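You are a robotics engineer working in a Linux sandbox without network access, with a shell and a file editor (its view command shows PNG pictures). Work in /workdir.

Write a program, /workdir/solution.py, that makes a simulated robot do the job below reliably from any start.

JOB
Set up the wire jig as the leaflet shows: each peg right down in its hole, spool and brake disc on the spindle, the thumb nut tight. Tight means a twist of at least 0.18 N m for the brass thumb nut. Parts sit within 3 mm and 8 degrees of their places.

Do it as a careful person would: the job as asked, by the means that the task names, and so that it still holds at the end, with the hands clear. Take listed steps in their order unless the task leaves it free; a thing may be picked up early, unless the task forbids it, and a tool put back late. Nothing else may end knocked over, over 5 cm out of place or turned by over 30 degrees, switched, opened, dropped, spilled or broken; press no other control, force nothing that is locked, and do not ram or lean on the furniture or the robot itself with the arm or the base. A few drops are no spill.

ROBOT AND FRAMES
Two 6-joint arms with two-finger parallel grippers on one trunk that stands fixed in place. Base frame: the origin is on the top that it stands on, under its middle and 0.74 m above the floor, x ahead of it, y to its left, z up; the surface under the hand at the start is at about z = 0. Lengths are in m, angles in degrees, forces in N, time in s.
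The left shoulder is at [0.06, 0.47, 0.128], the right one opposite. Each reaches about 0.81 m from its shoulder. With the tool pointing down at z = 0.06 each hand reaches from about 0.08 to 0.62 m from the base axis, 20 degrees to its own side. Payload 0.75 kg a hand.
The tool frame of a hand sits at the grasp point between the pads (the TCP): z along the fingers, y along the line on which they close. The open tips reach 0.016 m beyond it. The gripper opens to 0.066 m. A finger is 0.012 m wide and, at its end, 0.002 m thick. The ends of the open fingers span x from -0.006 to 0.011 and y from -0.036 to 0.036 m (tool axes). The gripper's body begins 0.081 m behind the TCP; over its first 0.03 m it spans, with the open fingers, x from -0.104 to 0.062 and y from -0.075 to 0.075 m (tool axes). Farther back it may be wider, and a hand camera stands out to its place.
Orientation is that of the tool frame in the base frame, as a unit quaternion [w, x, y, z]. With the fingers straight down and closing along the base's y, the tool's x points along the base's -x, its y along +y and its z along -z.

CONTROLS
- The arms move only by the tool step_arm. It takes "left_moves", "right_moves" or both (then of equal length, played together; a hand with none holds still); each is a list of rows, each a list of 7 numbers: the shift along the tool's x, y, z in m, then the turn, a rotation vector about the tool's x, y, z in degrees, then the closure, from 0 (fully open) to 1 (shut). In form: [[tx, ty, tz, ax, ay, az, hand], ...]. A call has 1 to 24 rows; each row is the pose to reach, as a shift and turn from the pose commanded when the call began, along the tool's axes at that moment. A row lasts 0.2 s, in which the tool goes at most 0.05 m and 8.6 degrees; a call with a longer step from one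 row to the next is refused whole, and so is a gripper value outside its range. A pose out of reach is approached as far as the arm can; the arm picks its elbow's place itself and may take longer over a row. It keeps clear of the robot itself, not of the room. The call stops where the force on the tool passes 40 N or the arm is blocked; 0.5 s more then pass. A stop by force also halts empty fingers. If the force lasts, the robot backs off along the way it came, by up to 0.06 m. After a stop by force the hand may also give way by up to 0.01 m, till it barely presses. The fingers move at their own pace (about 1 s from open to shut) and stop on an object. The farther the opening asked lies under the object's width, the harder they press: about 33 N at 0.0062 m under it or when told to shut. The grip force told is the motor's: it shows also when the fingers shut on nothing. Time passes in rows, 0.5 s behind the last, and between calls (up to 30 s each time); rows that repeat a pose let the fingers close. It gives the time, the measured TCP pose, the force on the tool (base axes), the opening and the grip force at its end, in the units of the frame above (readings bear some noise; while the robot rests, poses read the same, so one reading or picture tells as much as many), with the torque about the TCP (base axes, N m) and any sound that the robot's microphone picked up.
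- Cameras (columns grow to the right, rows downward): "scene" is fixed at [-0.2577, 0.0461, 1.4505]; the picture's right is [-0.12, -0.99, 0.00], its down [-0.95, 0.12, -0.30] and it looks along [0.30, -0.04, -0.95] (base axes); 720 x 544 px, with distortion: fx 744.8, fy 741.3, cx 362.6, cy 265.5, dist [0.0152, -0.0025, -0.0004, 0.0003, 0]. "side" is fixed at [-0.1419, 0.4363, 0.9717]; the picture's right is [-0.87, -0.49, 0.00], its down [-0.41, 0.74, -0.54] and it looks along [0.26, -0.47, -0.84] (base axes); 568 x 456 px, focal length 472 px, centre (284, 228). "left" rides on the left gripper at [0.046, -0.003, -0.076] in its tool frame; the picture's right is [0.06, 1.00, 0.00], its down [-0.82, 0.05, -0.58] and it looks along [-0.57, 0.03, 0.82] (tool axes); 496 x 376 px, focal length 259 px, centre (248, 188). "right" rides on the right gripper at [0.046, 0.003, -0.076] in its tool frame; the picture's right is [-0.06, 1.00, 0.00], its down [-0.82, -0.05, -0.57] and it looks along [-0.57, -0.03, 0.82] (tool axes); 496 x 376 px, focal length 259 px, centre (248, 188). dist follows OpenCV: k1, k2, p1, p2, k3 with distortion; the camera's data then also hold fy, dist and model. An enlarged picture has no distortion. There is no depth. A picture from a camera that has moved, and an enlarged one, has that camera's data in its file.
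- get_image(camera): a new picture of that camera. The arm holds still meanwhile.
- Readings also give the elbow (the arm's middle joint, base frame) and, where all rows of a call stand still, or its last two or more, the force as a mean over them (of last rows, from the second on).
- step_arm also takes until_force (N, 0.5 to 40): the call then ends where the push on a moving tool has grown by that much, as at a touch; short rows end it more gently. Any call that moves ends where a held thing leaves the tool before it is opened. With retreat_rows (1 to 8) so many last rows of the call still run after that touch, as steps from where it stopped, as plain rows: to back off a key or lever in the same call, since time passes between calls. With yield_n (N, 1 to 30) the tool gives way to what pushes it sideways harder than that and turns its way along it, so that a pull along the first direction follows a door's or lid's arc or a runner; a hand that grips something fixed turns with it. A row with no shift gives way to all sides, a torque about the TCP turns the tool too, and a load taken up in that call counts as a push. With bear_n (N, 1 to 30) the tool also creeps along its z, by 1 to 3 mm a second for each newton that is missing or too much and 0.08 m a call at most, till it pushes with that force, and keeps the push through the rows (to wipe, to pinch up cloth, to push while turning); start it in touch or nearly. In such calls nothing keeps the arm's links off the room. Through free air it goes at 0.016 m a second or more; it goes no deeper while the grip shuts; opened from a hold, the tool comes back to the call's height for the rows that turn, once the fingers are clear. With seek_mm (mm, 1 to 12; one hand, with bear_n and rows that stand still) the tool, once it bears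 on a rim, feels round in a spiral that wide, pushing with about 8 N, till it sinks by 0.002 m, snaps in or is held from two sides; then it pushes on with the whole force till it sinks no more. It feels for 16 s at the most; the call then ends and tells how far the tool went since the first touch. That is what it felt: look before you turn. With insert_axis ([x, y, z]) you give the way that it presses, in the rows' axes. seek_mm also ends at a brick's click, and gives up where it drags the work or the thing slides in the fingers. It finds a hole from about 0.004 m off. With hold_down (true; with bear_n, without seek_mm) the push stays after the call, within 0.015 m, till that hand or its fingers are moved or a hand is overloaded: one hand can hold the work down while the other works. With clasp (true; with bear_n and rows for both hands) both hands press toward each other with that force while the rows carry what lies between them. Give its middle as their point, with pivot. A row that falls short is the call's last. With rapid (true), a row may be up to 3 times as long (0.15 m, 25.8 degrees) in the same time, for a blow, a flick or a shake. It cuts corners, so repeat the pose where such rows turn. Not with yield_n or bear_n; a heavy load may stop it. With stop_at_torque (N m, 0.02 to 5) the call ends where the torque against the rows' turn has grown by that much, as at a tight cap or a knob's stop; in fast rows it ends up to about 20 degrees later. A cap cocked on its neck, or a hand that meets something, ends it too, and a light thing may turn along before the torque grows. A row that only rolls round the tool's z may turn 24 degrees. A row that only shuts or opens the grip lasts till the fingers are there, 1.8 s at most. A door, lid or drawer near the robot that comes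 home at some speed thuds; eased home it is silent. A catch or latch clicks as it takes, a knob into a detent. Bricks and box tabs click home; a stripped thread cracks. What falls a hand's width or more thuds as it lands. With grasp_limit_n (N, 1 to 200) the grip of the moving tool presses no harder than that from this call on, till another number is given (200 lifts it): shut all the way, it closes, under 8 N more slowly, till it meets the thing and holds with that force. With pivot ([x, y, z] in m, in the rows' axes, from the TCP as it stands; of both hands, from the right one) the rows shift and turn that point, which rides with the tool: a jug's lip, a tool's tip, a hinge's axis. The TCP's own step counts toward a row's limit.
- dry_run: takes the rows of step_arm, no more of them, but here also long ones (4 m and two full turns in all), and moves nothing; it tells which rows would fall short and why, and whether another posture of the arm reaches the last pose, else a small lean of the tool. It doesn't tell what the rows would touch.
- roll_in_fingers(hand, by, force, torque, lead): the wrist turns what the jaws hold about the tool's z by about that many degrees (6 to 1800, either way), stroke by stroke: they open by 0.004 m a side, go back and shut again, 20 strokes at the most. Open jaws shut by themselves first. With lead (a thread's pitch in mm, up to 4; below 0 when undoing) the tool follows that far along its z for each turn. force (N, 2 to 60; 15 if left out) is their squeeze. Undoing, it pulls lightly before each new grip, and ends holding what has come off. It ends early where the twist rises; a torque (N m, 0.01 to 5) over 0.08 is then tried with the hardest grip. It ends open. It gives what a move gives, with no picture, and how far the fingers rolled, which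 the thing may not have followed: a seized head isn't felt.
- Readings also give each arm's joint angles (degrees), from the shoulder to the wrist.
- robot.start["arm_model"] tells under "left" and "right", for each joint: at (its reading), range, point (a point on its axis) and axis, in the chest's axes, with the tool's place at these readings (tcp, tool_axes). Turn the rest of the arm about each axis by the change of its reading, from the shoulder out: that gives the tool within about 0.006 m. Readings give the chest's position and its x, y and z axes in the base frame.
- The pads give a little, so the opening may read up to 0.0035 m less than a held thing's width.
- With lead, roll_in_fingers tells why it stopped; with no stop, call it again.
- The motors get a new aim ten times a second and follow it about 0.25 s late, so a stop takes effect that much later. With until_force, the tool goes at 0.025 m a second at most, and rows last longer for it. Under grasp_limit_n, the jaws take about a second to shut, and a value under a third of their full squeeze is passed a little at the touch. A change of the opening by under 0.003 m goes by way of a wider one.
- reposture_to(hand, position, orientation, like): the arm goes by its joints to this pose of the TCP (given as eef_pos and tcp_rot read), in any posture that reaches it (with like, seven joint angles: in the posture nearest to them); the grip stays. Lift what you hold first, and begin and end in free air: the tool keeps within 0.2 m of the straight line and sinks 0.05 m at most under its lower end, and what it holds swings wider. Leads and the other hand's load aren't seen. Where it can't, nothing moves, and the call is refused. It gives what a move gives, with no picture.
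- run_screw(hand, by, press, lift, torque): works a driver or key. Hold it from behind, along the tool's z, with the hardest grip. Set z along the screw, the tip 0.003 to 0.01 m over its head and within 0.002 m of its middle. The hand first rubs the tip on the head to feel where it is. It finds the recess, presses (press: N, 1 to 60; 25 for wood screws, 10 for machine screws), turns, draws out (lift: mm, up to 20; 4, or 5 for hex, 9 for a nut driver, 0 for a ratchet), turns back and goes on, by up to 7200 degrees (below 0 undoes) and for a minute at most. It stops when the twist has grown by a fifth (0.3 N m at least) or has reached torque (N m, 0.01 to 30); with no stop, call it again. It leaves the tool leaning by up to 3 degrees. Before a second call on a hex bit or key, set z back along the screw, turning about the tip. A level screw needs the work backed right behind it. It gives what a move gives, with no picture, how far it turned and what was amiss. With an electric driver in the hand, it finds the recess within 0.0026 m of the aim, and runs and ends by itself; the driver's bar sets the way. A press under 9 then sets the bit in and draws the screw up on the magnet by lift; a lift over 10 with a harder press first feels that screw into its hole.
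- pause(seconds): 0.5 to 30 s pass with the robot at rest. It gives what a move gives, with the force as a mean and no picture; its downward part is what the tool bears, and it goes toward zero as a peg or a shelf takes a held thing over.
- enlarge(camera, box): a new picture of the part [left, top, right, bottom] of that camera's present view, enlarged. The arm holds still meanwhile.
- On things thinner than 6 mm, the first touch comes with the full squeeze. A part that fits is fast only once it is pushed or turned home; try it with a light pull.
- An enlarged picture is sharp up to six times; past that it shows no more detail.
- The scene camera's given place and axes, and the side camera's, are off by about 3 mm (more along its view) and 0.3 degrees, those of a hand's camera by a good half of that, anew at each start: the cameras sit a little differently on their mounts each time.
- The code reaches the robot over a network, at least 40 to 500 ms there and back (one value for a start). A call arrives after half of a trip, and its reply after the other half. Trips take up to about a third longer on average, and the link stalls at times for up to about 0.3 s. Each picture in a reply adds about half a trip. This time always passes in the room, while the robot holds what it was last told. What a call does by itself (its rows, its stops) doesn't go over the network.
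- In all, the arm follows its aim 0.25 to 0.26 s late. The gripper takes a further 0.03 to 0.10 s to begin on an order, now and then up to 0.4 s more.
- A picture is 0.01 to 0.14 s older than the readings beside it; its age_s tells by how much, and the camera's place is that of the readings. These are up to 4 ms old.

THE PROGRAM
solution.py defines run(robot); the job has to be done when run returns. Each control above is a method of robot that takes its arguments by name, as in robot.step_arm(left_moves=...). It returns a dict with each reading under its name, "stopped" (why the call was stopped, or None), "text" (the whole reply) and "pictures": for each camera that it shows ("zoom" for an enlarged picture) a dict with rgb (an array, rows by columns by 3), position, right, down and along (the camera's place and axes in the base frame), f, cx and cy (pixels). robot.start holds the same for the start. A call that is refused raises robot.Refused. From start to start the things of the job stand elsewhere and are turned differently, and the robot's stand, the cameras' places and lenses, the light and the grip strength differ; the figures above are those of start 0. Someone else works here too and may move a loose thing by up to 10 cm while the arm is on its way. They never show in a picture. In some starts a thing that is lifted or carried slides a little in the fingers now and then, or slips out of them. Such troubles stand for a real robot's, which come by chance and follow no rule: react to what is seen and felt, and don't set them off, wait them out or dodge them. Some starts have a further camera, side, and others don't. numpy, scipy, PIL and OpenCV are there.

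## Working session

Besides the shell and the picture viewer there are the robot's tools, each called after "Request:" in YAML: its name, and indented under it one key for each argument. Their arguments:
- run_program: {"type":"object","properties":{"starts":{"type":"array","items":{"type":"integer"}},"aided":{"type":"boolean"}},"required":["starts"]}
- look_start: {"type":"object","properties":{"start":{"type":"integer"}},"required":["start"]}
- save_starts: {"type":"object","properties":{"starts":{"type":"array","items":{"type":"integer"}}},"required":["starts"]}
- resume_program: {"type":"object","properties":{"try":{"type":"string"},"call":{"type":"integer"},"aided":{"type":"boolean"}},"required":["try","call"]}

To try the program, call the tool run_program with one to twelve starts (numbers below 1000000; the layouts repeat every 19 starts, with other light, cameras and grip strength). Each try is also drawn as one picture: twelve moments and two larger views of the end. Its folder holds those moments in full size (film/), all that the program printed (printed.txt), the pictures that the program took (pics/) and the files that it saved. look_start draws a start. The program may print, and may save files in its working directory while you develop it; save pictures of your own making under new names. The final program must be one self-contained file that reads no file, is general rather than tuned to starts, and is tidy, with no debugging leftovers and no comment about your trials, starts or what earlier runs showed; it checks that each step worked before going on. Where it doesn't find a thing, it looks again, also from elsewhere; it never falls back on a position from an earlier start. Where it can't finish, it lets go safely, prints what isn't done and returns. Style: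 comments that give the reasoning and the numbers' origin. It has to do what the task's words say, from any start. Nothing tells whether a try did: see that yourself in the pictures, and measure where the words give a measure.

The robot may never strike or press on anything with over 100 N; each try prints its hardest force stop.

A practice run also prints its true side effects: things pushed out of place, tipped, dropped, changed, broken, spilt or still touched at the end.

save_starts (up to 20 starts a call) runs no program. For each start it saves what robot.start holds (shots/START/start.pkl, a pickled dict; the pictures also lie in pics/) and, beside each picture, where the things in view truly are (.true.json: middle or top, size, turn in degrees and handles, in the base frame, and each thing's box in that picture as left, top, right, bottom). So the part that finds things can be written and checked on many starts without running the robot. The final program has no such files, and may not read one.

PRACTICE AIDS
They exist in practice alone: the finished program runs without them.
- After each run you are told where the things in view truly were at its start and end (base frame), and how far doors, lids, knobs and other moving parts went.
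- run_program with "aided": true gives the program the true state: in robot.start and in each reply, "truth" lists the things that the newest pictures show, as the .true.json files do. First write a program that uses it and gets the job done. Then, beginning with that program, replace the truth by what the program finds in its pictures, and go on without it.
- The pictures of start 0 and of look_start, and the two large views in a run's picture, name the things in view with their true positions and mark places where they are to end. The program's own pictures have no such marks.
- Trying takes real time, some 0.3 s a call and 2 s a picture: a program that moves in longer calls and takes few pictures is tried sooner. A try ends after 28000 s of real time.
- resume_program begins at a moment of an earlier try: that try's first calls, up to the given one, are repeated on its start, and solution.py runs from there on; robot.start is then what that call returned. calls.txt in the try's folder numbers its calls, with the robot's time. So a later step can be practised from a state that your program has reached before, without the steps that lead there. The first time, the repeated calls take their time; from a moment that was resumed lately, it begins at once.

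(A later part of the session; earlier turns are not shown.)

Request:
run_program:
  starts: [513,514,515,516,517,518,519,520,521,522,523,524]

```text
start 513: the program ran to its end; ended at 829 s after 505 calls; force stops 0; side effects: none; picture: runs/037_start513/film.png
truly, at the start (base frame, m): large black peg middle [0.145, 0.293, 0.025], turned -115.0 degrees; large black peg middle [0.149, 0.181, 0.025], turned -115.0 degrees; medium red peg middle [0.078, 0.268, 0.025], turned -115.0 degrees; medium red peg middle [0.19, 0.272, 0.025], turned -115.0 degrees; medium red peg middle [0.103, 0.202, 0.025], turned -115.0 degrees; small white peg middle [0.099, 0.314, 0.025], turned -115.0 degrees; small white peg middle [0.169, 0.227, 0.025], turned -115.0 degrees; small white peg middle [0.058, 0.223, 0.025], turned -115.0 degrees; small white peg middle [0.124, 0.248, 0.025], turned -115.0 degrees; jig wire spool middle [0.017, -0.218, 0.013], turned -88.0 degrees; brake disc middle [0.195, -0.263, 0.005], turned 74.0 degrees; brass thumb nut middle [0.122, -0.251, 0.007], turned 94.0 degrees; brass wire spool middle [0.48, -0.545, 0.013], turned -90.0 degrees; copper wire spool middle [0.51, -0.465, 0.013], turned -90.0 degrees; peg block middle [0.124, 0.248, 0.011], turned -115.0 degrees
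truly, at the end (base frame, m): large black peg middle [0.207, -0.047, 0.03], turned -129.0 degrees; large black peg middle [0.207, 0.017, 0.03], turned -115.0 degrees; medium red peg middle [0.111, -0.015, 0.03], turned -115.0 degrees; medium red peg middle [0.175, -0.079, 0.03], turned -130.0 degrees; medium red peg middle [0.175, 0.049, 0.03], turned -117.0 degrees; small white peg middle [0.143, 0.017, 0.03], turned -115.0 degrees; small white peg middle [0.175, -0.015, 0.03], turned -129.0 degrees; small white peg middle [0.143, -0.047, 0.03], turned -99.0 degrees; small white peg middle [0.239, -0.015, 0.03], turned -117.0 degrees; jig wire spool middle [0.175, -0.143, 0.031], turned -118.0 degrees; brake disc middle [0.175, -0.143, 0.049], turned 89.0 degrees; brass thumb nut middle [0.175, -0.143, 0.061], turned 70.0 degrees; brass wire spool middle [0.48, -0.545, 0.013], turned -90.0 degrees; peg block middle [0.124, 0.248, 0.011], turned -114.0 degrees; copper wire spool middle [0.51, -0.465, 0.013], turned -90.0 degrees
All parts are seen in their places, and the thumb nut is tight.

start 514: the program ran to its end; ended at 764 s after 578 calls; force stops 0; side effects: none; picture: runs/037_start514/film.png
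truly, at the start (base frame, m): large black peg middle [0.134, 0.288, 0.025], turned -69.0 degrees; large black peg middle [0.217, 0.213, 0.025], turned -69.0 degrees; medium red peg middle [0.105, 0.223, 0.025], turned -69.0 degrees; medium red peg middle [0.18, 0.306, 0.025], turned -69.0 degrees; medium red peg middle [0.17, 0.194, 0.025], turned -69.0 degrees; small white peg middle [0.087, 0.269, 0.025], turned -69.0 degrees; small white peg middle [0.198, 0.259, 0.025], turned -69.0 degrees; small white peg middle [0.123, 0.176, 0.025], turned -69.0 degrees; small white peg middle [0.152, 0.241, 0.025], turned -69.0 degrees; jig wire spool middle [0.061, -0.322, 0.013], turned 29.0 degrees; brake disc middle [0.253, -0.23, 0.005], turned 168.0 degrees; brass thumb nut middle [0.326, -0.271, 0.007], turned 61.0 degrees; brass wire spool middle [0.53, -0.545, 0.013], turned -90.0 degrees; copper wire spool middle [0.56, -0.465, 0.013], turned -90.0 degrees; peg block middle [0.152, 0.241, 0.011], turned -69.0 degrees
truly, at the end (base frame, m): large black peg middle [0.257, 0.017, 0.03], turned -69.0 degrees; large black peg middle [0.257, -0.047, 0.03], turned -84.0 degrees; medium red peg middle [0.161, -0.015, 0.03], turned -68.0 degrees; medium red peg middle [0.225, 0.049, 0.03], turned -99.0 degrees; medium red peg middle [0.225, -0.079, 0.03], turned -84.0 degrees; small white peg middle [0.225, -0.015, 0.03], turned -69.0 degrees; small white peg middle [0.289, -0.015, 0.03], turned -68.0 degrees; small white peg middle [0.193, -0.047, 0.03], turned -69.0 degrees; small white peg middle [0.193, 0.017, 0.03], turned -84.0 degrees; jig wire spool middle [0.225, -0.143, 0.031], turned 7.0 degrees; brake disc middle [0.225, -0.143, 0.049], turned -176.0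 degrees; brass thumb nut middle [0.225, -0.143, 0.061], turned 76.0 degrees; peg block middle [0.152, 0.241, 0.011], turned -69.0 degrees; brass wire spool middle [0.53, -0.545, 0.013], turned -90.0 degrees; copper wire spool middle [0.56, -0.465, 0.013], turned -90.0 degrees
Trouble: the right arm was stopped: stopped in row 3 (right hand): the held thing left the tool; the commanded pose is now the measured one.
Trouble: the right arm fell short.
All parts are seen in their places, and the thumb nut is tight.

start 515: the program ran to its end; ended at 721 s after 539 calls; force stops 0; side effects: none; picture: runs/037_start515/film.png
truly, at the start (base frame, m): large black peg middle [0.212, 0.263, 0.025], turned -55.0 degrees; large black peg middle [0.31, 0.21, 0.025], turned -55.0 degrees; medium red peg middle [0.199, 0.194, 0.025], turned -55.0 degrees; medium red peg middle [0.253, 0.292, 0.025], turned -55.0 degrees; medium red peg middle [0.269, 0.181, 0.025], turned -55.0 degrees; small white peg middle [0.171, 0.235, 0.025], turned -55.0 degrees; small white peg middle [0.281, 0.251, 0.025], turned -55.0 degrees; small white peg middle [0.228, 0.153, 0.025], turned -55.0 degrees; small white peg middle [0.24, 0.222, 0.025], turned -55.0 degrees; jig wire spool middle [0.138, -0.297, 0.013], turned 58.0 degrees; brake disc middle [0.311, -0.248, 0.005], turned -176.0 degrees; brass thumb nut middle [0.294, -0.355, 0.007], turned 155.0 degrees; brass wire spool middle [0.63, -0.545, 0.013], turned -90.0 degrees; copper wire spool middle [0.66, -0.465, 0.013], turned -90.0 degrees; peg block middle [0.24, 0.222, 0.011], turned -55.0 degrees
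truly, at the end (base frame, m): large black peg middle [0.357, 0.017, 0.03], turned -70.0 degrees; large black peg middle [0.357, -0.047, 0.03], turned -70.0 degrees; medium red peg middle [0.261, -0.015, 0.03], turned -55.0 degrees; medium red peg middle [0.325, 0.049, 0.03], turned -70.0 degrees; medium red peg middle [0.325, -0.079, 0.03], turned -55.0 degrees; small white peg middle [0.325, -0.015, 0.03], turned -55.0 degrees; small white peg middle [0.293, 0.017, 0.03], turned -70.0 degrees; small white peg middle [0.389, -0.015, 0.03], turned -55.0 degrees; small white peg middle [0.293, -0.047, 0.03], turned -70.0 degrees; jig wire spool middle [0.325, -0.143, 0.031], turned 46.0 degrees; brake disc middle [0.326, -0.143, 0.049], turned -177.0 degrees; brass thumb nut middle [0.325, -0.143, 0.061], turned 154.0 degrees; peg block middle [0.241, 0.223, 0.011], turned -55.0 degrees
Trouble: the spool is no longer where it was.
All parts are seen in their places, and the thumb nut is tight.

start 516: the program ran to its end; ended at 1049 s after 589 calls; force stops 0; side effects: none; picture: runs/037_start516/film.png
truly, at the start (base frame, m): large black peg middle [0.329, 0.305, 0.025], turned -78.0 degrees; large black peg middle [0.399, 0.217, 0.025], turned -78.0 degrees; medium red peg middle [0.29, 0.245, 0.025], turned -78.0 degrees; medium red peg middle [0.378, 0.315, 0.025], turned -78.0 degrees; medium red peg middle [0.35, 0.207, 0.025], turned -78.0 degrees; small white peg middle [0.28, 0.294, 0.025], turned -78.0 degrees; small white peg middle [0.388, 0.266, 0.025], turned -78.0 degrees; small white peg middle [0.322, 0.139, 0.006], turned 11.0 degrees; small white peg middle [0.339, 0.256, 0.025], turned -78.0 degrees; jig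 wire spool middle [0.198, -0.316, 0.013], turned 34.0 degrees; brake disc middle [0.368, -0.321, 0.005], turned 31.0 degrees; brass thumb nut middle [0.208, -0.432, 0.007], turned -78.0 degrees; peg block middle [0.339, 0.256, 0.011], turned -78.0 degrees; leaflet middle [0.543, -0.059, 0.133], turned -90.0 degrees
truly, at the end (base frame, m): large black peg middle [0.307, 0.017, 0.03], turned -108.0 degrees; large black peg middle [0.307, -0.047, 0.03], turned -107.0 degrees; medium red peg middle [0.211, -0.015, 0.03], turned -108.0 degrees; medium red peg middle [0.275, -0.079, 0.03], turned -123.0 degrees; medium red peg middle [0.275, 0.049, 0.03], turned -93.0 degrees; small white peg middle [0.243, 0.017, 0.03], turned -107.0 degrees; small white peg middle [0.275, -0.015, 0.03], turned -107.0 degrees; small white peg middle [0.339, -0.015, 0.03], turned 154.0 degrees; small white peg middle [0.243, -0.047, 0.03], turned -108.0 degrees; jig wire spool middle [0.275, -0.143, 0.031], turned 49.0 degrees; brake disc middle [0.275, -0.143, 0.049], turned 62.0 degrees; brass thumb nut middle [0.275, -0.143, 0.061], turned -52.0 degrees; peg block middle [0.338, 0.255, 0.011], turned -78.0 degrees; brass wire spool middle [0.58, -0.545, 0.013], turned -90.0 degrees; copper wire spool middle [0.61, -0.465, 0.013], turned -90.0 degrees
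All parts are seen in their places, and the thumb nut is tight.

start 517: the program ran to its end; ended at 702 s after 536 calls; force stops 0; side effects: none; picture: runs/037_start517/film.png
truly, at the start (base frame, m): large black peg middle [0.204, 0.292, 0.025], turned -121.0 degrees; large black peg middle [0.196, 0.181, 0.025], turned -121.0 degrees; medium red peg middle [0.135, 0.274, 0.025], turned -121.0 degrees; medium red peg middle [0.247, 0.267, 0.025], turned -121.0 degrees; medium red peg middle [0.153, 0.206, 0.025], turned -121.0 degrees; small white peg middle [0.161, 0.317, 0.025], turned -121.0 degrees; small white peg middle [0.221, 0.224, 0.025], turned -121.0 degrees; small white peg middle [0.11, 0.231, 0.025], turned -121.0 degrees; small white peg middle [0.178, 0.249, 0.025], turned -121.0 degrees; jig wire spool middle [0.254, -0.267, 0.013], turned -134.0 degrees; brake disc middle [0.373, -0.217, 0.005], turned 152.0 degrees; brass thumb nut middle [0.451, -0.396, 0.007], turned -131.0 degrees; leaflet middle [0.534, -0.067, 0.133], turned -91.0 degrees; peg block middle [0.178, 0.249, 0.011], turned -121.0 degrees
truly, at the end (base frame, m): large black peg middle [0.307, 0.017, 0.03], turned -137.0 degrees; large black peg middle [0.307, -0.047, 0.03], turned -120.0 degrees; medium red peg middle [0.275, -0.079, 0.03], turned -121.0 degrees; medium red peg middle [0.275, 0.049, 0.03], turned -138.0 degrees; medium red peg middle [0.211, -0.015, 0.03], turned -120.0 degrees; small white peg middle [0.243, 0.017, 0.03], turned -136.0 degrees; small white peg middle [0.275, -0.015, 0.03], turned -121.0 degrees; small white peg middle [0.339, -0.015, 0.03], turned -106.0 degrees; small white peg middle [0.243, -0.047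, 0.03], turned -136.0 degrees; jig wire spool middle [0.275, -0.143, 0.031], turned -119.0 degrees; brake disc middle [0.275, -0.143, 0.049], turned 166.0 degrees; brass thumb nut middle [0.275, -0.143, 0.061], turned -95.0 degrees; peg block middle [0.18, 0.248, 0.011], turned -121.0 degrees; brass wire spool middle [0.58, -0.545, 0.013], turned -90.0 degrees; copper wire spool middle [0.61, -0.465, 0.013], turned -90.0 degrees
All parts are seen in their places, and the thumb nut is tight.

start 518: the program ran to its end; ended at 793 s after 505 calls; force stops 0; side effects: none; picture: runs/037_start518/film.png
truly, at the start (base frame, m): large black peg middle [0.241, 0.23, 0.025], turned -91.0 degrees; large black peg middle [0.29, 0.129, 0.025], turned -91.0 degrees; medium red peg middle [0.19, 0.18, 0.025], turned -91.0 degrees; medium red peg middle [0.291, 0.229, 0.025], turned -91.0 degrees; medium red peg middle [0.24, 0.13, 0.025], turned -91.0 degrees; small white peg middle [0.191, 0.23, 0.025], turned -91.0 degrees; small white peg middle [0.29, 0.179, 0.025], turned -91.0 degrees; small white peg middle [0.19, 0.13, 0.025], turned -91.0 degrees; small white peg middle [0.24, 0.18, 0.025], turned -91.0 degrees; jig wire spool middle [0.134, -0.2, 0.013], turned -9.0 degrees; brake disc middle [0.319, -0.256, 0.005], turned -96.0 degrees; brass thumb nut middle [0.468, -0.422, 0.007], turned 8.0 degrees; peg block middle [0.24, 0.18, 0.011], turned -91.0 degrees; leaflet middle [0.564, 0.03, 0.133], turned -97.0 degrees
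truly, at the end (base frame, m): large black peg middle [0.357, 0.017, 0.03], turned -105.0 degrees; large black peg middle [0.357, -0.047, 0.03], turned -89.0 degrees; medium red peg middle [0.325, 0.049, 0.03], turned -90.0 degrees; medium red peg middle [0.325, -0.079, 0.03], turned -106.0 degrees; medium red peg middle [0.261, -0.015, 0.03], turned -90.0 degrees; small white peg middle [0.293, -0.047, 0.03], turned -88.0 degrees; small white peg middle [0.293, 0.017, 0.03], turned -105.0 degrees; small white peg middle [0.389, -0.015, 0.03], turned -75.0 degrees; small white peg middle [0.325, -0.015, 0.03], turned -91.0 degrees; jig wire spool middle [0.325, -0.143, 0.031], turned -39.0 degrees; brake disc middle [0.325, -0.143, 0.049], turned -95.0 degrees; brass thumb nut middle [0.325, -0.143, 0.061], turned 29.0 degrees; peg block middle [0.241, 0.18, 0.011], turned -91.0 degrees
All parts are seen in their places, and the thumb nut is tight.

start 519: the program ran to its end; ended at 799 s after 501 calls; force stops 0; side effects: none; picture: runs/037_start519/film.png
truly, at the start (base frame, m): large black peg middle [0.308, 0.407, 0.025], turned -87.0 degrees; large black peg middle [0.363, 0.31, 0.025], turned -87.0 degrees; medium red peg middle [0.261, 0.355, 0.025], turned -87.0 degrees; medium red peg middle [0.358, 0.41, 0.025], turned -87.0 degrees; medium red peg middle [0.313, 0.307, 0.025], turned -87.0 degrees; small white peg middle [0.258, 0.405, 0.025], turned -87.0 degrees; small white peg middle [0.361, 0.36, 0.025], turned -87.0 degrees; small white peg middle [0.263, 0.305, 0.025], turned -87.0 degrees; small white peg middle [0.311, 0.357, 0.025], turned -87.0 degrees; jig wire spool middle [0.172, -0.123, 0.013], turned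 13.0 degrees; brake disc middle [0.323, -0.167, 0.005], turned -175.0 degrees; brass thumb nut middle [0.215, -0.211, 0.007], turned -152.0 degrees; brass wire spool middle [0.53, -0.445, 0.013], turned -90.0 degrees; copper wire spool middle [0.56, -0.365, 0.013], turned -90.0 degrees; peg block middle [0.311, 0.357, 0.011], turned -87.0 degrees; leaflet middle [0.506, -0.066, 0.133], turned -86.0 degrees
truly, at the end (base frame, m): large black peg middle [0.257, 0.117, 0.03], turned -132.0 degrees; large black peg middle [0.257, 0.053, 0.03], turned -117.0 degrees; medium red peg middle [0.225, 0.149, 0.03], turned -120.0 degrees; medium red peg middle [0.225, 0.021, 0.03], turned -147.0 degrees; medium red peg middle [0.161, 0.085, 0.03], turned -134.0 degrees; small white peg middle [0.193, 0.117, 0.03], turned -147.0 degrees; small white peg middle [0.289, 0.085, 0.03], turned -156.0 degrees; small white peg middle [0.193, 0.053, 0.03], turned -118.0 degrees; small white peg middle [0.225, 0.085, 0.03], turned -120.0 degrees; jig wire spool middle [0.225, -0.043, 0.031], turned 12.0 degrees; brake disc middle [0.225, -0.043, 0.049], turned -146.0 degrees; brass thumb nut middle [0.225, -0.043, 0.061], turned -152.0 degrees; peg block middle [0.309, 0.355, 0.011], turned -87.0 degrees; brass wire spool middle [0.53, -0.445, 0.013], turned -90.0 degrees; copper wire spool middle [0.56, -0.365, 0.013], turned -90.0 degrees
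All parts are seen in their places, and the thumb nut is tight.

start 520: the program ran to its end; ended at 770 s after 517 calls; force stops 0; side effects: none; picture: runs/037_start520/film.png
truly, at the start (base frame, m): large black peg middle [0.287, 0.302, 0.025], turned -96.0 degrees; large black peg middle [0.327, 0.198, 0.025], turned -96.0 degrees; medium red peg middle [0.232, 0.257, 0.025], turned -96.0 degrees; medium red peg middle [0.337, 0.297, 0.025], turned -96.0 degrees; medium red peg middle [0.277, 0.202, 0.025], turned -96.0 degrees; small white peg middle [0.237, 0.307, 0.025], turned -96.0 degrees; small white peg middle [0.332, 0.247, 0.025], turned -96.0 degrees; small white peg middle [0.227, 0.207, 0.025], turned -96.0 degrees; small white peg middle [0.282, 0.252, 0.025], turned -96.0 degrees; jig wire spool middle [0.067, -0.308, 0.013], turned -156.0 degrees; brake disc middle [0.35, -0.297, 0.005], turned 87.0 degrees; brass thumb nut middle [0.222, -0.239, 0.007], turned 116.0 degrees; brass wire spool middle [0.48, -0.495, 0.013], turned -90.0 degrees; copper wire spool middle [0.51, -0.415, 0.013], turned -90.0 degrees; peg block middle [0.282, 0.252, 0.011], turned -96.0 degrees; stepped side panel middle [0.305, -0.873, 0.106], turned -90.0 degrees
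truly, at the end (base frame, m): large black peg middle [0.207, 0.067, 0.03], turned -140.0 degrees; large black peg middle [0.207, 0.003, 0.03], turned -126.0 degrees; medium red peg middle [0.111, 0.035, 0.03], turned -139.0 degrees; medium red peg middle [0.175, 0.099, 0.03], turned -141.0 degrees; medium red peg middle [0.175, -0.029, 0.03], turned -124.0 degrees; small white peg middle [0.175, 0.035, 0.03], turned -125.0 degrees; small white peg middle [0.143, 0.067, 0.03], turned -125.0 degrees; small white peg middle [0.239, 0.035, 0.03], turned -96.0 degrees; small white peg middle [0.143, 0.003, 0.03], turned -125.0 degrees; jig wire spool middle [0.175, -0.093, 0.031], turned -171.0 degrees; brake disc middle [0.175, -0.093, 0.049], turned 132.0 degrees; brass thumb nut middle [0.175, -0.093, 0.061], turned 112.0 degrees; peg block middle [0.283, 0.252, 0.011], turned -96.0 degrees; brass wire spool middle [0.48, -0.495, 0.013], turned -90.0 degrees; copper wire spool middle [0.51, -0.415, 0.013], turned -90.0 degrees; black earring card middle [0.171, -0.843, 0.039], turned -90.0 degrees
All parts are seen in their places, and the thumb nut is tight.

start 521: the program ran to its end; ended at 749 s after 526 calls; force stops 0; side effects: none; picture: runs/037_start521/film.png
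truly, at the start (base frame, m): large black peg middle [0.308, 0.343, 0.025], turned -118.0 degrees; large black peg middle [0.306, 0.231, 0.025], turned -118.0 degrees; medium red peg middle [0.241, 0.322, 0.025], turned -118.0 degrees; medium red peg middle [0.353, 0.319, 0.025], turned -118.0 degrees; medium red peg middle [0.262, 0.254, 0.025], turned -118.0 degrees; small white peg middle [0.264, 0.366, 0.025], turned -118.0 degrees; small white peg middle [0.329, 0.275, 0.025], turned -118.0 degrees; small white peg middle [0.217, 0.278, 0.025], turned -118.0 degrees; small white peg middle [0.285, 0.299, 0.025], turned -118.0 degrees; jig wire spool middle [0.345, -0.213, 0.013], turned -112.0 degrees; brake disc middle [0.439, -0.269, 0.005], turned -95.0 degrees; brass thumb nut middle [0.431, -0.332, 0.007], turned 69.0 degrees; peg block middle [0.285, 0.299, 0.011], turned -118.0 degrees; leaflet middle [0.603, -0.017, 0.133], turned -95.0 degrees
truly, at the end (base frame, m): large black peg middle [0.357, 0.067, 0.03], turned -148.0 degrees; large black peg middle [0.357, 0.003, 0.03], turned -133.0 degrees; medium red peg middle [0.325, 0.099, 0.03], turned -133.0 degrees; medium red peg middle [0.325, -0.029, 0.03], turned -147.0 degrees; medium red peg middle [0.261, 0.035, 0.03], turned -133.0 degrees; small white peg middle [0.293, 0.003, 0.03], turned -148.0 degrees; small white peg middle [0.293, 0.067, 0.03], turned -148.0 degrees; small white peg middle [0.325, 0.035, 0.03], turned -134.0 degrees; small white peg middle [0.389, 0.035, 0.03], turned -133.0 degrees; jig wire spool middle [0.325, -0.093, 0.031], turned -98.0 degrees; brake disc middle [0.325, -0.093, 0.049], turned -35.0 degrees; brass thumb nut middle [0.325, -0.093, 0.061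], turned 93.0 degrees; peg block middle [0.285, 0.299, 0.011], turned -118.0 degrees
All parts are seen in their places, and the thumb nut is tight.

start 522: the program ran to its end; ended at 853 s after 526 calls; force stops 0; side effects: none; picture: runs/037_start522/film.png
truly, at the start (base frame, m): large black peg middle [0.287, 0.274, 0.025], turned -74.0 degrees; large black peg middle [0.363, 0.192, 0.025], turned -74.0 degrees; medium red peg middle [0.253, 0.213, 0.025], turned -74.0 degrees; medium red peg middle [0.336, 0.288, 0.025], turned -74.0 degrees; medium red peg middle [0.315, 0.178, 0.025], turned -74.0 degrees; small white peg middle [0.239, 0.261, 0.025], turned -74.0 degrees; small white peg middle [0.349, 0.24, 0.025], turned -74.0 degrees; small white peg middle [0.267, 0.165, 0.025], turned -74.0 degrees; small white peg middle [0.301, 0.226, 0.025], turned -74.0 degrees; jig wire spool middle [0.098, -0.264, 0.013], turned -166.0 degrees; brake disc middle [0.275, -0.254, 0.005], turned 49.0 degrees; brass thumb nut middle [0.324, -0.351, 0.007], turned 131.0 degrees; peg block middle [0.301, 0.226, 0.011], turned -74.0 degrees; leaflet middle [0.518, -0.042, 0.133], turned -92.0 degrees
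truly, at the end (base frame, m): large black peg middle [0.257, 0.017, 0.03], turned -88.0 degrees; large black peg middle [0.257, -0.047, 0.03], turned -104.0 degrees; medium red peg middle [0.161, -0.015, 0.03], turned -86.0 degrees; medium red peg middle [0.225, -0.079, 0.03], turned -119.0 degrees; medium red peg middle [0.225, 0.049, 0.03], turned -104.0 degrees; small white peg middle [0.193, -0.047, 0.03], turned -104.0 degrees; small white peg middle [0.289, -0.015, 0.03], turned -89.0 degrees; small white peg middle [0.225, -0.015, 0.03], turned -89.0 degrees; small white peg middle [0.193, 0.017, 0.03], turned -103.0 degrees; jig wire spool middle [0.225, -0.143, 0.031], turned 180.0 degrees; brake disc middle [0.225, -0.143, 0.049], turned 65.0 degrees; brass thumb nut middle [0.225, -0.143, 0.061], turned 144.0 degrees; peg block middle [0.302, 0.226, 0.011], turned -74.0 degrees; brass wire spool middle [0.53, -0.545, 0.013], turned -90.0 degrees; copper wire spool middle [0.56, -0.465, 0.013], turned -90.0 degrees
All parts are seen in their places, and the thumb nut is tight.

start 523: the program ran to its end; ended at 778 s after 539 calls; force stops 0; side effects: none; picture: runs/037_start523/film.png
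truly, at the start (base frame, m): large black peg middle [0.331, 0.316, 0.025], turned -96.0 degrees; large black peg middle [0.37, 0.212, 0.025], turned -96.0 degrees; medium red peg middle [0.276, 0.272, 0.025], turned -96.0 degrees; medium red peg middle [0.381, 0.311, 0.025], turned -96.0 degrees; medium red peg middle [0.321, 0.217, 0.025], turned -96.0 degrees; small white peg middle [0.281, 0.322, 0.025], turned -96.0 degrees; small white peg middle [0.376, 0.261, 0.025], turned -96.0 degrees; small white peg middle [0.271, 0.222, 0.025], turned -96.0 degrees; small white peg middle [0.326, 0.267, 0.025], turned -96.0 degrees; jig wire spool middle [0.091, -0.24, 0.013], turned 116.0 degrees; brake disc middle [0.418, -0.274, 0.005], turned 119.0 degrees; brass thumb nut middle [0.303, -0.366, 0.007], turned 162.0 degrees; brass wire spool middle [0.58, -0.545, 0.013], turned -90.0 degrees; copper wire spool middle [0.61, -0.465, 0.013], turned -90.0 degrees; peg block middle [0.326, 0.267, 0.011], turned -96.0 degrees
truly, at the end (base frame, m): large black peg middle [0.307, 0.017, 0.03], turned -126.0 degrees; large black peg middle [0.307, -0.047, 0.03], turned -111.0 degrees; medium red peg middle [0.275, 0.049, 0.03], turned -111.0 degrees; medium red peg middle [0.275, -0.079, 0.03], turned -140.0 degrees; medium red peg middle [0.211, -0.015, 0.03], turned -126.0 degrees; small white peg middle [0.243, 0.017, 0.03], turned -141.0 degrees; small white peg middle [0.275, -0.015, 0.03], turned -126.0 degrees; small white peg middle [0.339, -0.015, 0.03], turned -111.0 degrees; small white peg middle [0.243, -0.047, 0.03], turned -126.0 degrees; jig wire spool middle [0.275, -0.143, 0.031], turned 85.0 degrees; brake disc middle [0.276, -0.143, 0.049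], turned 149.0 degrees; brass thumb nut middle [0.275, -0.143, 0.061], turned -176.0 degrees; peg block middle [0.326, 0.266, 0.011], turned -96.0 degrees; brass wire spool middle [0.58, -0.545, 0.013], turned -90.0 degrees; copper wire spool middle [0.61, -0.465, 0.013], turned -90.0 degrees
All parts are seen in their places, and the thumb nut is tight.

start 524: the program ran to its end; ended at 779 s after 569 calls; force stops 0; side effects: none; picture: runs/037_start524/film.png
truly, at the start (base frame, m): large black peg middle [0.328, 0.331, 0.025], turned -104.0 degrees; large black peg middle [0.351, 0.221, 0.025], turned -104.0 degrees; medium red peg middle [0.267, 0.295, 0.025], turned -104.0 degrees; medium red peg middle [0.376, 0.318, 0.025], turned -104.0 degrees; medium red peg middle [0.303, 0.234, 0.025], turned -104.0 degrees; small white peg middle [0.28, 0.343, 0.025], turned -104.0 degrees; small white peg middle [0.364, 0.27, 0.025], turned -104.0 degrees; small white peg middle [0.255, 0.246, 0.025], turned -104.0 degrees; small white peg middle [0.316, 0.282, 0.025], turned -104.0 degrees; jig wire spool middle [0.117, -0.165, 0.013], turned -97.0 degrees; brake disc middle [0.288, -0.238, 0.005], turned -57.0 degrees; brass thumb nut middle [0.194, -0.308, 0.007], turned -162.0 degrees; brass wire spool middle [0.53, -0.495, 0.013], turned -90.0 degrees; copper wire spool middle [0.56, -0.415, 0.013], turned -90.0 degrees; peg block middle [0.316, 0.282, 0.011], turned -104.0 degrees
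truly, at the end (base frame, m): large black peg middle [0.257, 0.067, 0.03], turned -135.0 degrees; large black peg middle [0.257, 0.003, 0.03], turned -135.0 degrees; medium red peg middle [0.161, 0.035, 0.03], turned -134.0 degrees; medium red peg middle [0.225, 0.099, 0.03], turned -136.0 degrees; medium red peg middle [0.225, -0.029, 0.03], turned -137.0 degrees; small white peg middle [0.193, 0.003, 0.03], turned -150.0 degrees; small white peg middle [0.289, 0.035, 0.03], turned -136.0 degrees; small white peg middle [0.225, 0.035, 0.03], turned -134.0 degrees; small white peg middle [0.193, 0.067, 0.03], turned -168.0 degrees; jig wire spool middle [0.225, -0.093, 0.031], turned -102.0 degrees; brake disc middle [0.225, -0.093, 0.049], turned -43.0 degrees; brass thumb nut middle [0.225, -0.093, 0.061], turned -159.0 degrees; peg block middle [0.316, 0.281, 0.011], turned -105.0 degrees; brass wire spool middle [0.53, -0.495, 0.013], turned -90.0 degrees; copper wire spool middle [0.56, -0.415, 0.013], turned -90.0 degrees
Trouble: the right arm was stopped: stopped in row 8 (right hand): the held thing left the tool; the commanded pose is now the measured one.
All parts are seen in their places, and the thumb nut is tight.
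```

View /workdir/runs/037_start514/film.png

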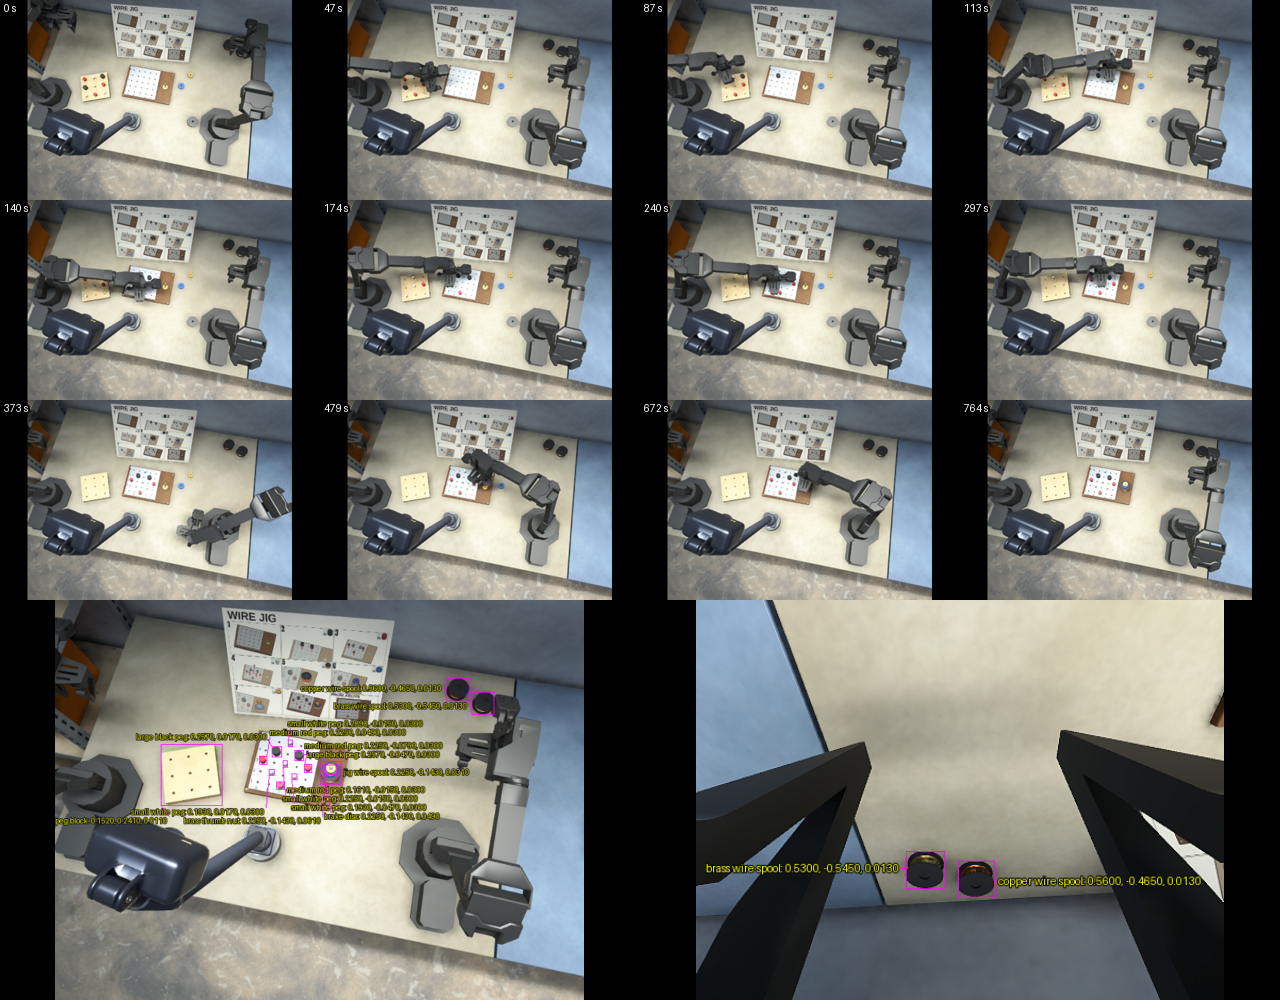

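```bash
cd /workdir/runs; ls 037_start514 037_start514/film; ls 037_start514/pics | wc -l; ls 037_start514/pics | tail -70 | grep png | tr '\n' ' '; echo; tail -190 037_start514/calls.txt | awk '{printf "%s:%s:%s ", $1,$2,substr($4,1,4)}'; echo; cat 037_start514/printed.txt
```

```text
037_start514:
calls.txt
film
film.png
pics
printed.txt
solution.py

037_start514/film:
00_0s.png
01_47s.png
02_87s.png
03_113s.png
04_140s.png
05_174s.png
06_240s.png
07_297s.png
08_373s.png
09_479s.png
10_672s.png
11_764s.png
304
457_zoom.png 462_zoom.png 468_right.png 469_zoom.png 472_zoom.png 476_zoom.png 488_right.png 489_zoom.png 494_zoom.png 587_right.png 588_zoom.png 591_left.png 592_zoom.png 596_left.png 597_zoom.png 598_left.png 599_zoom.png 600_left.png 601_zoom.png 604_left.png 605_zoom.png 606_left.png 607_zoom.png 608_left.png 609_zoom.png 610_left.png 611_zoom.png 612_left.png 613_zoom.png 614_left.png 615_zoom.png 616_left.png 617_zoom.png 620_left.png 621_zoom.png 
389:483.4:step 390:486.4:step 391:487.4:paus 392:487.5:enla 393:488.6:step 394:489.7:step 395:491.1:step 396:492.4:step 397:493.4:paus 398:493.4:get_ 399:493.6:enla 400:495.9:step 401:496.9:paus 402:497.0:enla 403:498.6:step 404:499.6:step 405:500.6:paus 406:500.7:enla 407:502.4:step 408:503.3:step 409:504.7:step 410:506.1:step 411:507.2:step 412:509.4:step 413:510.2:step 414:511.3:paus 415:511.3:get_ 416:511.4:enla 417:512.7:step 418:514.0:step 419:515.8:step 420:516.9:paus 421:516.9:enla 422:518.1:step 423:519.6:step 424:521.0:step 425:522.2:step 426:523.2:paus 427:523.3:get_ 428:523.4:enla 429:525.7:step 430:526.7:paus 431:526.8:enla 432:528.4:step 433:529.3:step 434:530.4:paus 435:530.4:enla 436:532.2:step 437:533.0:step 438:533.7:step 439:534.7:step 440:536.1:step 441:537.6:step 442:538.8:step 443:540.8:step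 444:541.6:step 445:542.6:paus 446:542.6:get_ 447:542.8:enla 448:544.0:step 449:545.3:step 450:546.3:step 451:547.4:paus 452:547.4:enla 453:548.7:step 454:558.0:step 455:559.0:step 456:560.4:step 457:564.3:step 458:565.1:step 459:566.0:step 460:566.7:step 461:567.7:step 462:569.7:step 463:570.4:step 464:579.0:step 465:579.9:step 466:581.1:step 467:584.9:step 468:585.6:step 469:586.6:step 470:588.5:step 471:589.5:step 472:596.5:step 473:597.4:step 474:598.8:step 475:602.5:step 476:603.5:step 477:605.3:step 478:606.1:step 479:615.2:step 480:616.2:step 481:617.5:step 482:621.3:step 483:622.3:step 484:624.2:step 485:625.0:step 486:633.6:step 487:634.5:step 488:635.9:step 489:639.6:step 490:640.4:step 491:641.4:step 492:643.3:step 493:644.1:step 494:653.1:step 495:654.0:step 496:655.4:step 497:659.1:step 498:659.9:step 499:660.9:step 500:662.8:step 501:663.8:step 502:671.9:step 503:672.9:step 504:674.2:step 505:678.0:step 506:679.0:step 507:680.3:step 508:681.3:step 509:686.8:step 510:687.8:step 511:689.2:step 512:690.5:step 513:691.5:step 514:692.9:step 515:700.0:step 516:701.0:step 517:702.7:step 518:703.7:step 519:704.5:step 520:705.2:step 521:706.0:step 522:706.8:step 523:707.5:step 524:708.5:step 525:709.8:step 526:718.2:step 527:719.2:step 528:720.5:step 529:721.5:step 530:722.2:step 531:723.0:step 532:724.0:step 533:725.3:step 534:730.4:step 535:731.3:step 536:732.5:step 537:733.8:step 538:735.0:step 539:736.0:paus 540:736.1:get_ 541:736.2:enla 542:739.8:step 543:740.8:paus 544:740.9:get_ 545:741.0:enla 546:744.8:step 547:745.8:paus 548:745.9:get_ 549:746.0:enla 550:746.3:get_ 551:746.4:enla 552:746.7:get_ 553:746.8:enla 554:748.3:step 555:749.4:paus 556:749.5:get_ 557:749.6:enla 558:749.9:get_ 559:750.0:enla 560:750.3:get_ 561:750.4:enla 562:750.6:get_ 563:750.8:enla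 564:751.0:get_ 565:751.2:enla 566:751.5:get_ 567:751.6:enla 568:751.8:get_ 569:752.0:enla 570:753.8:step 571:754.8:paus 572:754.9:get_ 573:755.0:enla 574:756.2:step 575:757.1:step 576:758.5:step 577:759.7:step 578:763.5:step 
Trouble: the right arm was stopped: stopped in row 3 (right hand): the held thing left the tool; the commanded pose is now the measured one.
Trouble: the right arm fell short.
All parts are seen in their places, and the thumb nut is tight.
```

```bash
cd /workdir/runs; for s in 514 524; do echo == $s; awk '$2>330{printf "%s:%s:%s ", $1,$2,substr($4,1,4)}' 037_start$s/calls.txt | cut -c1-2600; echo; ls 037_start$s/pics | grep png | tr '\n' ' ' | cut -c900-3000; echo; done; cat ../dev/mont.py; cat 037_start514/pics/457_zoom.json | head -c 700
```

```text
== 514
286:330.7:paus 287:330.7:get_ 288:330.8:enla 289:331.9:step 290:333.3:step 291:334.3:step 292:335.3:paus 293:335.4:enla 294:336.5:step 295:338.1:step 296:339.4:step 297:340.6:step 298:341.7:paus 299:341.7:get_ 300:341.8:enla 301:346.2:step 302:349.9:step 303:350.9:paus 304:351.0:get_ 305:353.7:step 306:354.8:paus 307:354.8:get_ 308:359.9:step 309:360.9:paus 310:361.0:get_ 311:362.2:step 312:363.2:paus 313:363.3:get_ 314:366.6:step 315:367.7:paus 316:367.7:get_ 317:373.1:step 318:374.2:paus 319:374.2:enla 320:379.7:step 321:380.7:step 322:381.8:paus 323:381.8:enla 324:383.6:step 325:384.5:step 326:385.7:step 327:387.1:step 328:389.1:step 329:390.1:step 330:391.3:step 331:392.6:step 332:393.8:step 333:395.8:step 334:396.8:paus 335:396.9:get_ 336:397.0:enla 337:400.8:step 338:401.8:paus 339:401.9:get_ 340:402.0:enla 341:407.8:step 342:408.8:step 343:408.8:enla 344:408.9:enla 345:409.0:enla 346:409.1:enla 347:409.2:enla 348:409.2:enla 349:409.3:enla 350:409.4:enla 351:409.5:enla 352:429.2:step 353:430.2:paus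 354:430.3:enla 355:432.8:step 356:433.8:step 357:434.8:step 358:436.2:step 359:437.4:step 360:441.2:step 361:442.3:paus 362:442.3:get_ 363:442.5:enla 364:446.3:step 365:447.3:paus 366:447.4:get_ 367:447.5:enla 368:453.6:step 369:457.1:step 370:458.2:paus 371:458.2:enla 372:464.7:step 373:466.5:step 374:467.4:step 375:468.5:paus 376:468.5:enla 377:469.5:step 378:471.2:step 379:472.2:step 380:473.5:step 381:474.9:step 382:476.1:step 383:478.7:step 384:479.4:step 385:480.5:paus 386:480.5:get_ 387:480.6:enla 388:481.8:step 389:483.4:step 390:486.4:step 391:487.4:paus 392:487.5:enla 393:488.6:step 394:489.7:step 395:491.1:step 396:492.4:step 397:493.4:paus 398:493.4:get_ 399:493.6:enla 400:495.9:step 401:496.9:paus 402:497.0:enla 403:498.6:step 404:499.6:step 405:500.6:paus 406:500.7:enla 407:502.4:step 408:503.3:step 409:504.7:step 410:506.1:step 411:507.2:step 412:509.4:step 413:510.2:step 414:511.3:paus 415:511.3:get_ 416:511.4:enla 417:512.7:step 418:514.0:step 419:515.8:step 420:516.9:paus 421:516.9:enla 422:518.1:step 423:519.6:step 424:521.0:step 425:522.2:step 426:523.2:paus 427:523.3:get_ 428:523.4:enla 429:525.7:step 430:526.7:paus 431:526.8:enla 432:528.4:step 433:529.3:step 434:530.4:paus 435:530.4:enla 436:532.2:step 437:533.0:step 438:533.7:step 439:534.7:step 440:536.1:step 441:537.6:step 442:538.8:step 443:540.8:step 444:541.6:step 445:542.6:paus 446:542.6:get_ 447:542.8:enla 448:544.0:step 449:545.3:step 450:546.3:step 451:547.4:paus 452:547.4:enla 453:548.7:step 454:558.0:step 455:559.0:step 456:560.4:step 457:564.3:step 458:565.1:step 459:5

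280_zoom.png 290_left.png 291_zoom.png 296_zoom.png 302_left.png 303_zoom.png 307_zoom.png 311_zoom.png 320_left.png 321_zoom.png 327_zoom.png 333_left.png 334_zoom.png 339_right.png 342_right.png 345_right.png 348_right.png 351_right.png 355_zoom.png 359_zoom.png 372_right.png 373_zoom.png 376_right.png 377_zoom.png 380_zoom.png 381_zoom.png 382_zoom.png 383_zoom.png 384_zoom.png 385_zoom.png 386_zoom.png 387_zoom.png 388_zoom.png 392_zoom.png 400_right.png 401_zoom.png 404_right.png 405_zoom.png 410_zoom.png 415_zoom.png 426_right.png 427_zoom.png 432_zoom.png 438_right.png 439_zoom.png 442_zoom.png 446_zoom.png 456_right.png 457_zoom.png 462_zoom.png 468_right.png 469_zoom.png 472_zoom.png 476_zoom.png 488_right.png 489_zoom.png 494_zoom.png 587_right.png 588_zoom.png 591_left.png 592_zoom.png 596_left.png 597_zoom.png 598_left.png 599_zoom.png 600_left.png 601_zoom.png 604_left.png 605_zoom.png 606_left.png 607_zoom.png 608_left.png 609_zoom.png 610_left.png 611_zoom.png 612_left.png 613_zoom.png 614_left.png 615_zoom.png 616_left.png 617_zoom.png 620_left.png 621_zoom.png 

== 524
267:330.7:step 268:331.6:step 269:332.7:paus 270:332.8:get_ 271:333.1:enla 272:334.3:step 273:335.8:step 274:337.0:step 275:338.2:paus 276:338.3:enla 277:339.5:step 278:340.8:step 279:342.2:step 280:343.5:step 281:344.6:paus 282:344.8:get_ 283:345.0:enla 284:347.9:step 285:349.0:paus 286:349.1:enla 287:350.7:step 288:351.7:step 289:352.9:paus 290:353.0:enla 291:354.8:step 292:355.8:step 293:357.1:step 294:358.5:step 295:359.8:step 296:362.3:step 297:363.1:step 298:364.3:paus 299:364.4:get_ 300:364.7:enla 301:365.9:step 302:367.4:step 303:368.4:step 304:369.7:step 305:371.0:step 306:372.1:paus 307:372.2:enla 308:373.5:step 309:374.7:step 310:376.4:step 311:377.6:step 312:378.8:paus 313:378.9:get_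 314:379.2:enla 315:383.3:step 316:387.2:step 317:388.4:paus 318:388.5:get_ 319:391.4:step 320:392.5:paus 321:392.7:get_ 322:398.0:step 323:399.1:paus 324:399.2:get_ 325:400.6:step 326:401.8:paus 327:401.9:get_ 328:406.6:step 329:407.8:paus 330:407.9:get_ 331:411.9:step 332:413.0:paus 333:413.2:enla 334:414.9:step 335:415.9:step 336:417.0:paus 337:417.2:enla 338:419.0:step 339:420.1:step 340:421.8:step 341:423.3:step 342:424.6:step 343:426.9:step 344:427.9:step 345:429.2:step 346:430.6:step 347:431.7:step 348:433.8:step 349:434.9:paus 350:435.0:get_ 351:435.3:enla 352:439.0:step 353:440.2:paus 354:440.3:get_ 355:440.6:enla 356:446.5:step 357:447.6:step 358:447.8:enla 359:448.0:enla 360:448.2:enla 361:448.4:enla 362:448.6:enla 363:448.9:enla 364:449.1:enla 365:449.3:enla 366:449.5:enla 367:464.7:step 368:465.9:paus 369:466.0:enla 370:467.8:step 371:468.9:step 372:470.0:paus 373:470.2:enla 374:472.0:step 375:473.0:step 376:474.8:step 377:476.2:step 378:477.5:step 379:480.0:step 380:480.8:step 381:482.0:paus 382:482.1:get_ 383:482.3:enla 384:483.6:step 385:485.2:step 386:488.5:step 387:489.6:paus 388:489.8:enla 389:491.1:step 390:492.4:step 391:493.9:step 392:495.1:step 393:496.2:paus 394:496.4:get_ 395:496.6:enla 396:499.8:step 397:501.0:paus 398:501.1:enla 399:503.6:step 400:504.8:step 401:506.0:paus 402:506.1:enla 403:508.0:step 404:509.0:step 405:510.5:step 406:511.9:step 407:513.2:step 408:515.3:step 409:516.1:step 410:517.3:paus 411:517.4:get_ 412:517.6:enla 413:519.0:step 414:520.5:step 415:522.3:step 416:523.5:paus 417:523.6:enla 418:525.0:step 419:526.2:step 420:527.7:step 421:529.0:step 422:530.1:paus 423:530.2:get_ 424:530.5:enla 425:535.3:step 426:536.5:paus 427:536.6:enla 428:541.4:step 429:542.5:step 430:543.6:paus 431:543.7:enla 432:545.6:step 433:546.6:step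 434:548.1:step 435:549.5:step 436:550.8:step 437:553.3:step 438:554.1:step 439:555.2:paus 440:5

295_zoom.png 306_left.png 307_zoom.png 312_zoom.png 319_left.png 320_zoom.png 323_zoom.png 327_zoom.png 337_left.png 338_zoom.png 345_zoom.png 351_left.png 352_zoom.png 357_right.png 360_right.png 363_right.png 366_right.png 370_right.png 373_zoom.png 377_zoom.png 391_right.png 392_zoom.png 395_right.png 396_zoom.png 399_zoom.png 400_zoom.png 401_zoom.png 402_zoom.png 403_zoom.png 404_zoom.png 405_zoom.png 406_zoom.png 407_zoom.png 411_zoom.png 415_zoom.png 424_right.png 425_zoom.png 431_zoom.png 437_right.png 438_zoom.png 441_zoom.png 445_zoom.png 455_right.png 456_zoom.png 461_zoom.png 467_right.png 468_zoom.png 471_zoom.png 476_zoom.png 485_right.png 486_zoom.png 491_zoom.png 581_right.png 582_zoom.png 585_left.png 586_zoom.png 590_left.png 591_zoom.png 592_left.png 593_zoom.png 594_left.png 595_zoom.png 598_left.png 599_zoom.png 600_left.png 601_zoom.png 602_left.png 603_zoom.png 604_left.png 605_zoom.png 606_left.png 607_zoom.png 608_left.png 609_zoom.png 610_left.png 611_zoom.png 614_left.png 615_zoom.png 

import sys,cv2,numpy as np,os
def mont(files,out,cols=3,w=496,h=376):
    ims=[]
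    for f in files:
        im=cv2.imread(f) if isinstance(f,str) else f
        s=min(w/im.shape[1],h/im.shape[0]); im=cv2.resize(im,None,fx=s,fy=s,interpolation=cv2.INTER_AREA)
        c=np.zeros((h,w,3),np.uint8); c[:im.shape[0],:im.shape[1]]=im[:h,:w]
        if isinstance(f,str): cv2.putText(c,os.path.basename(f)[:-4],(5,15),0,0.5,(0,255,255),1)
        ims.append(c)
    while len(ims)%cols: ims.append(ims[0]*0)
    cv2.imwrite(out,np.vstack([np.hstack(ims[i:i+cols]) for i in range(0,len(ims),cols)]))
if __name__=='__main__': mont(sys.argv[2:],'/tmp/m.png',int(sys.argv[1]))
{"position": [0.1987, -0.1767, 0.1782], "right": [-0.8536, 0.5197, -0.0336], "down": [0.4019, 0.6984, 0.5922], "along": [0.3312, 0.492, -0.8051], "f": 635.7, "cx": 251.4, "cy": 313.9, "age_s": 0.079}
```

```bash
cd /workdir/runs; python3 ../dev/mont.py 3 037_start514/pics/{355,359,392}_zoom.png 037_start524/pics/{373,377,411}_zoom.png; grep -n "^SPOOL" ../dev/src_*/22_solid.py ../dev/src_old/* 2>/dev/null | cut -c1-200; awk '$2>330 && $2<480 && $4=="enlarge"{printf "%s:%s ", $1,$2}' 031_start342/calls.txt
```

```text
../dev/src_029/22_solid.py:85:SPOOL = Solid("spool", [(0, 26), (28, 26), (28, 23), (26.5, 23), (26.5, 3), (28, 3), (28, 0), (0, 0)], 4.3, grip=15)
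../dev/src_031/22_solid.py:85:SPOOL = Solid("spool", [(0, 26), (28, 26), (28, 23), (26.5, 23), (26.5, 3), (28, 3), (28, 0), (0, 0)], 4.3, grip=15)
../dev/src_035/22_solid.py:85:SPOOL = Solid("spool", [(0, 26), (28, 26), (28, 23), (26.5, 23), (26.5, 3), (28, 3), (28, 0), (0, 0)], 4.3, grip=15)
../dev/src_036/22_solid.py:85:SPOOL = Solid("spool", [(0, 26), (28, 26), (28, 23), (26.5, 23), (26.5, 3), (28, 3), (28, 0), (0, 0)], 4.3, grip=15)
../dev/src_bak1/22_solid.py:75:SPOOL = Solid("spool", [(0, 26), (28, 26), (28, 23), (26.5, 23), (26.5, 3), (28, 3), (28, 0), (0, 0)], bore=4.3, grip=15)
../dev/src_before_tidy/22_solid.py:80:SPOOL = Solid("spool", [(0, 26), (28, 26), (28, 23), (26.5, 23), (26.5, 3), (28, 3), (28, 0), (0, 0)], bore=4.3, grip=15)
../dev/src_old/22_solid.py:105:SPOOL = Solid("spool", [(0, 26), (28, 26), (28, 23), (26.5, 23), (26.5, 3), (28, 3), (28, 0), (0, 0)], bore=4.3)
../dev/src_old/22_solid.py:105:SPOOL = Solid("spool", [(0, 26), (28, 26), (28, 23), (26.5, 23), (26.5, 3), (28, 3), (28, 0), (0, 0)], bore=4.3)
233:334.4 237:340.4 248:355.4 255:364.4 262:372.2 265:378.5 269:386.5 280:402.7 285:408.7 292:416.5 311:452.1 315:457.0 331:478.9 
```

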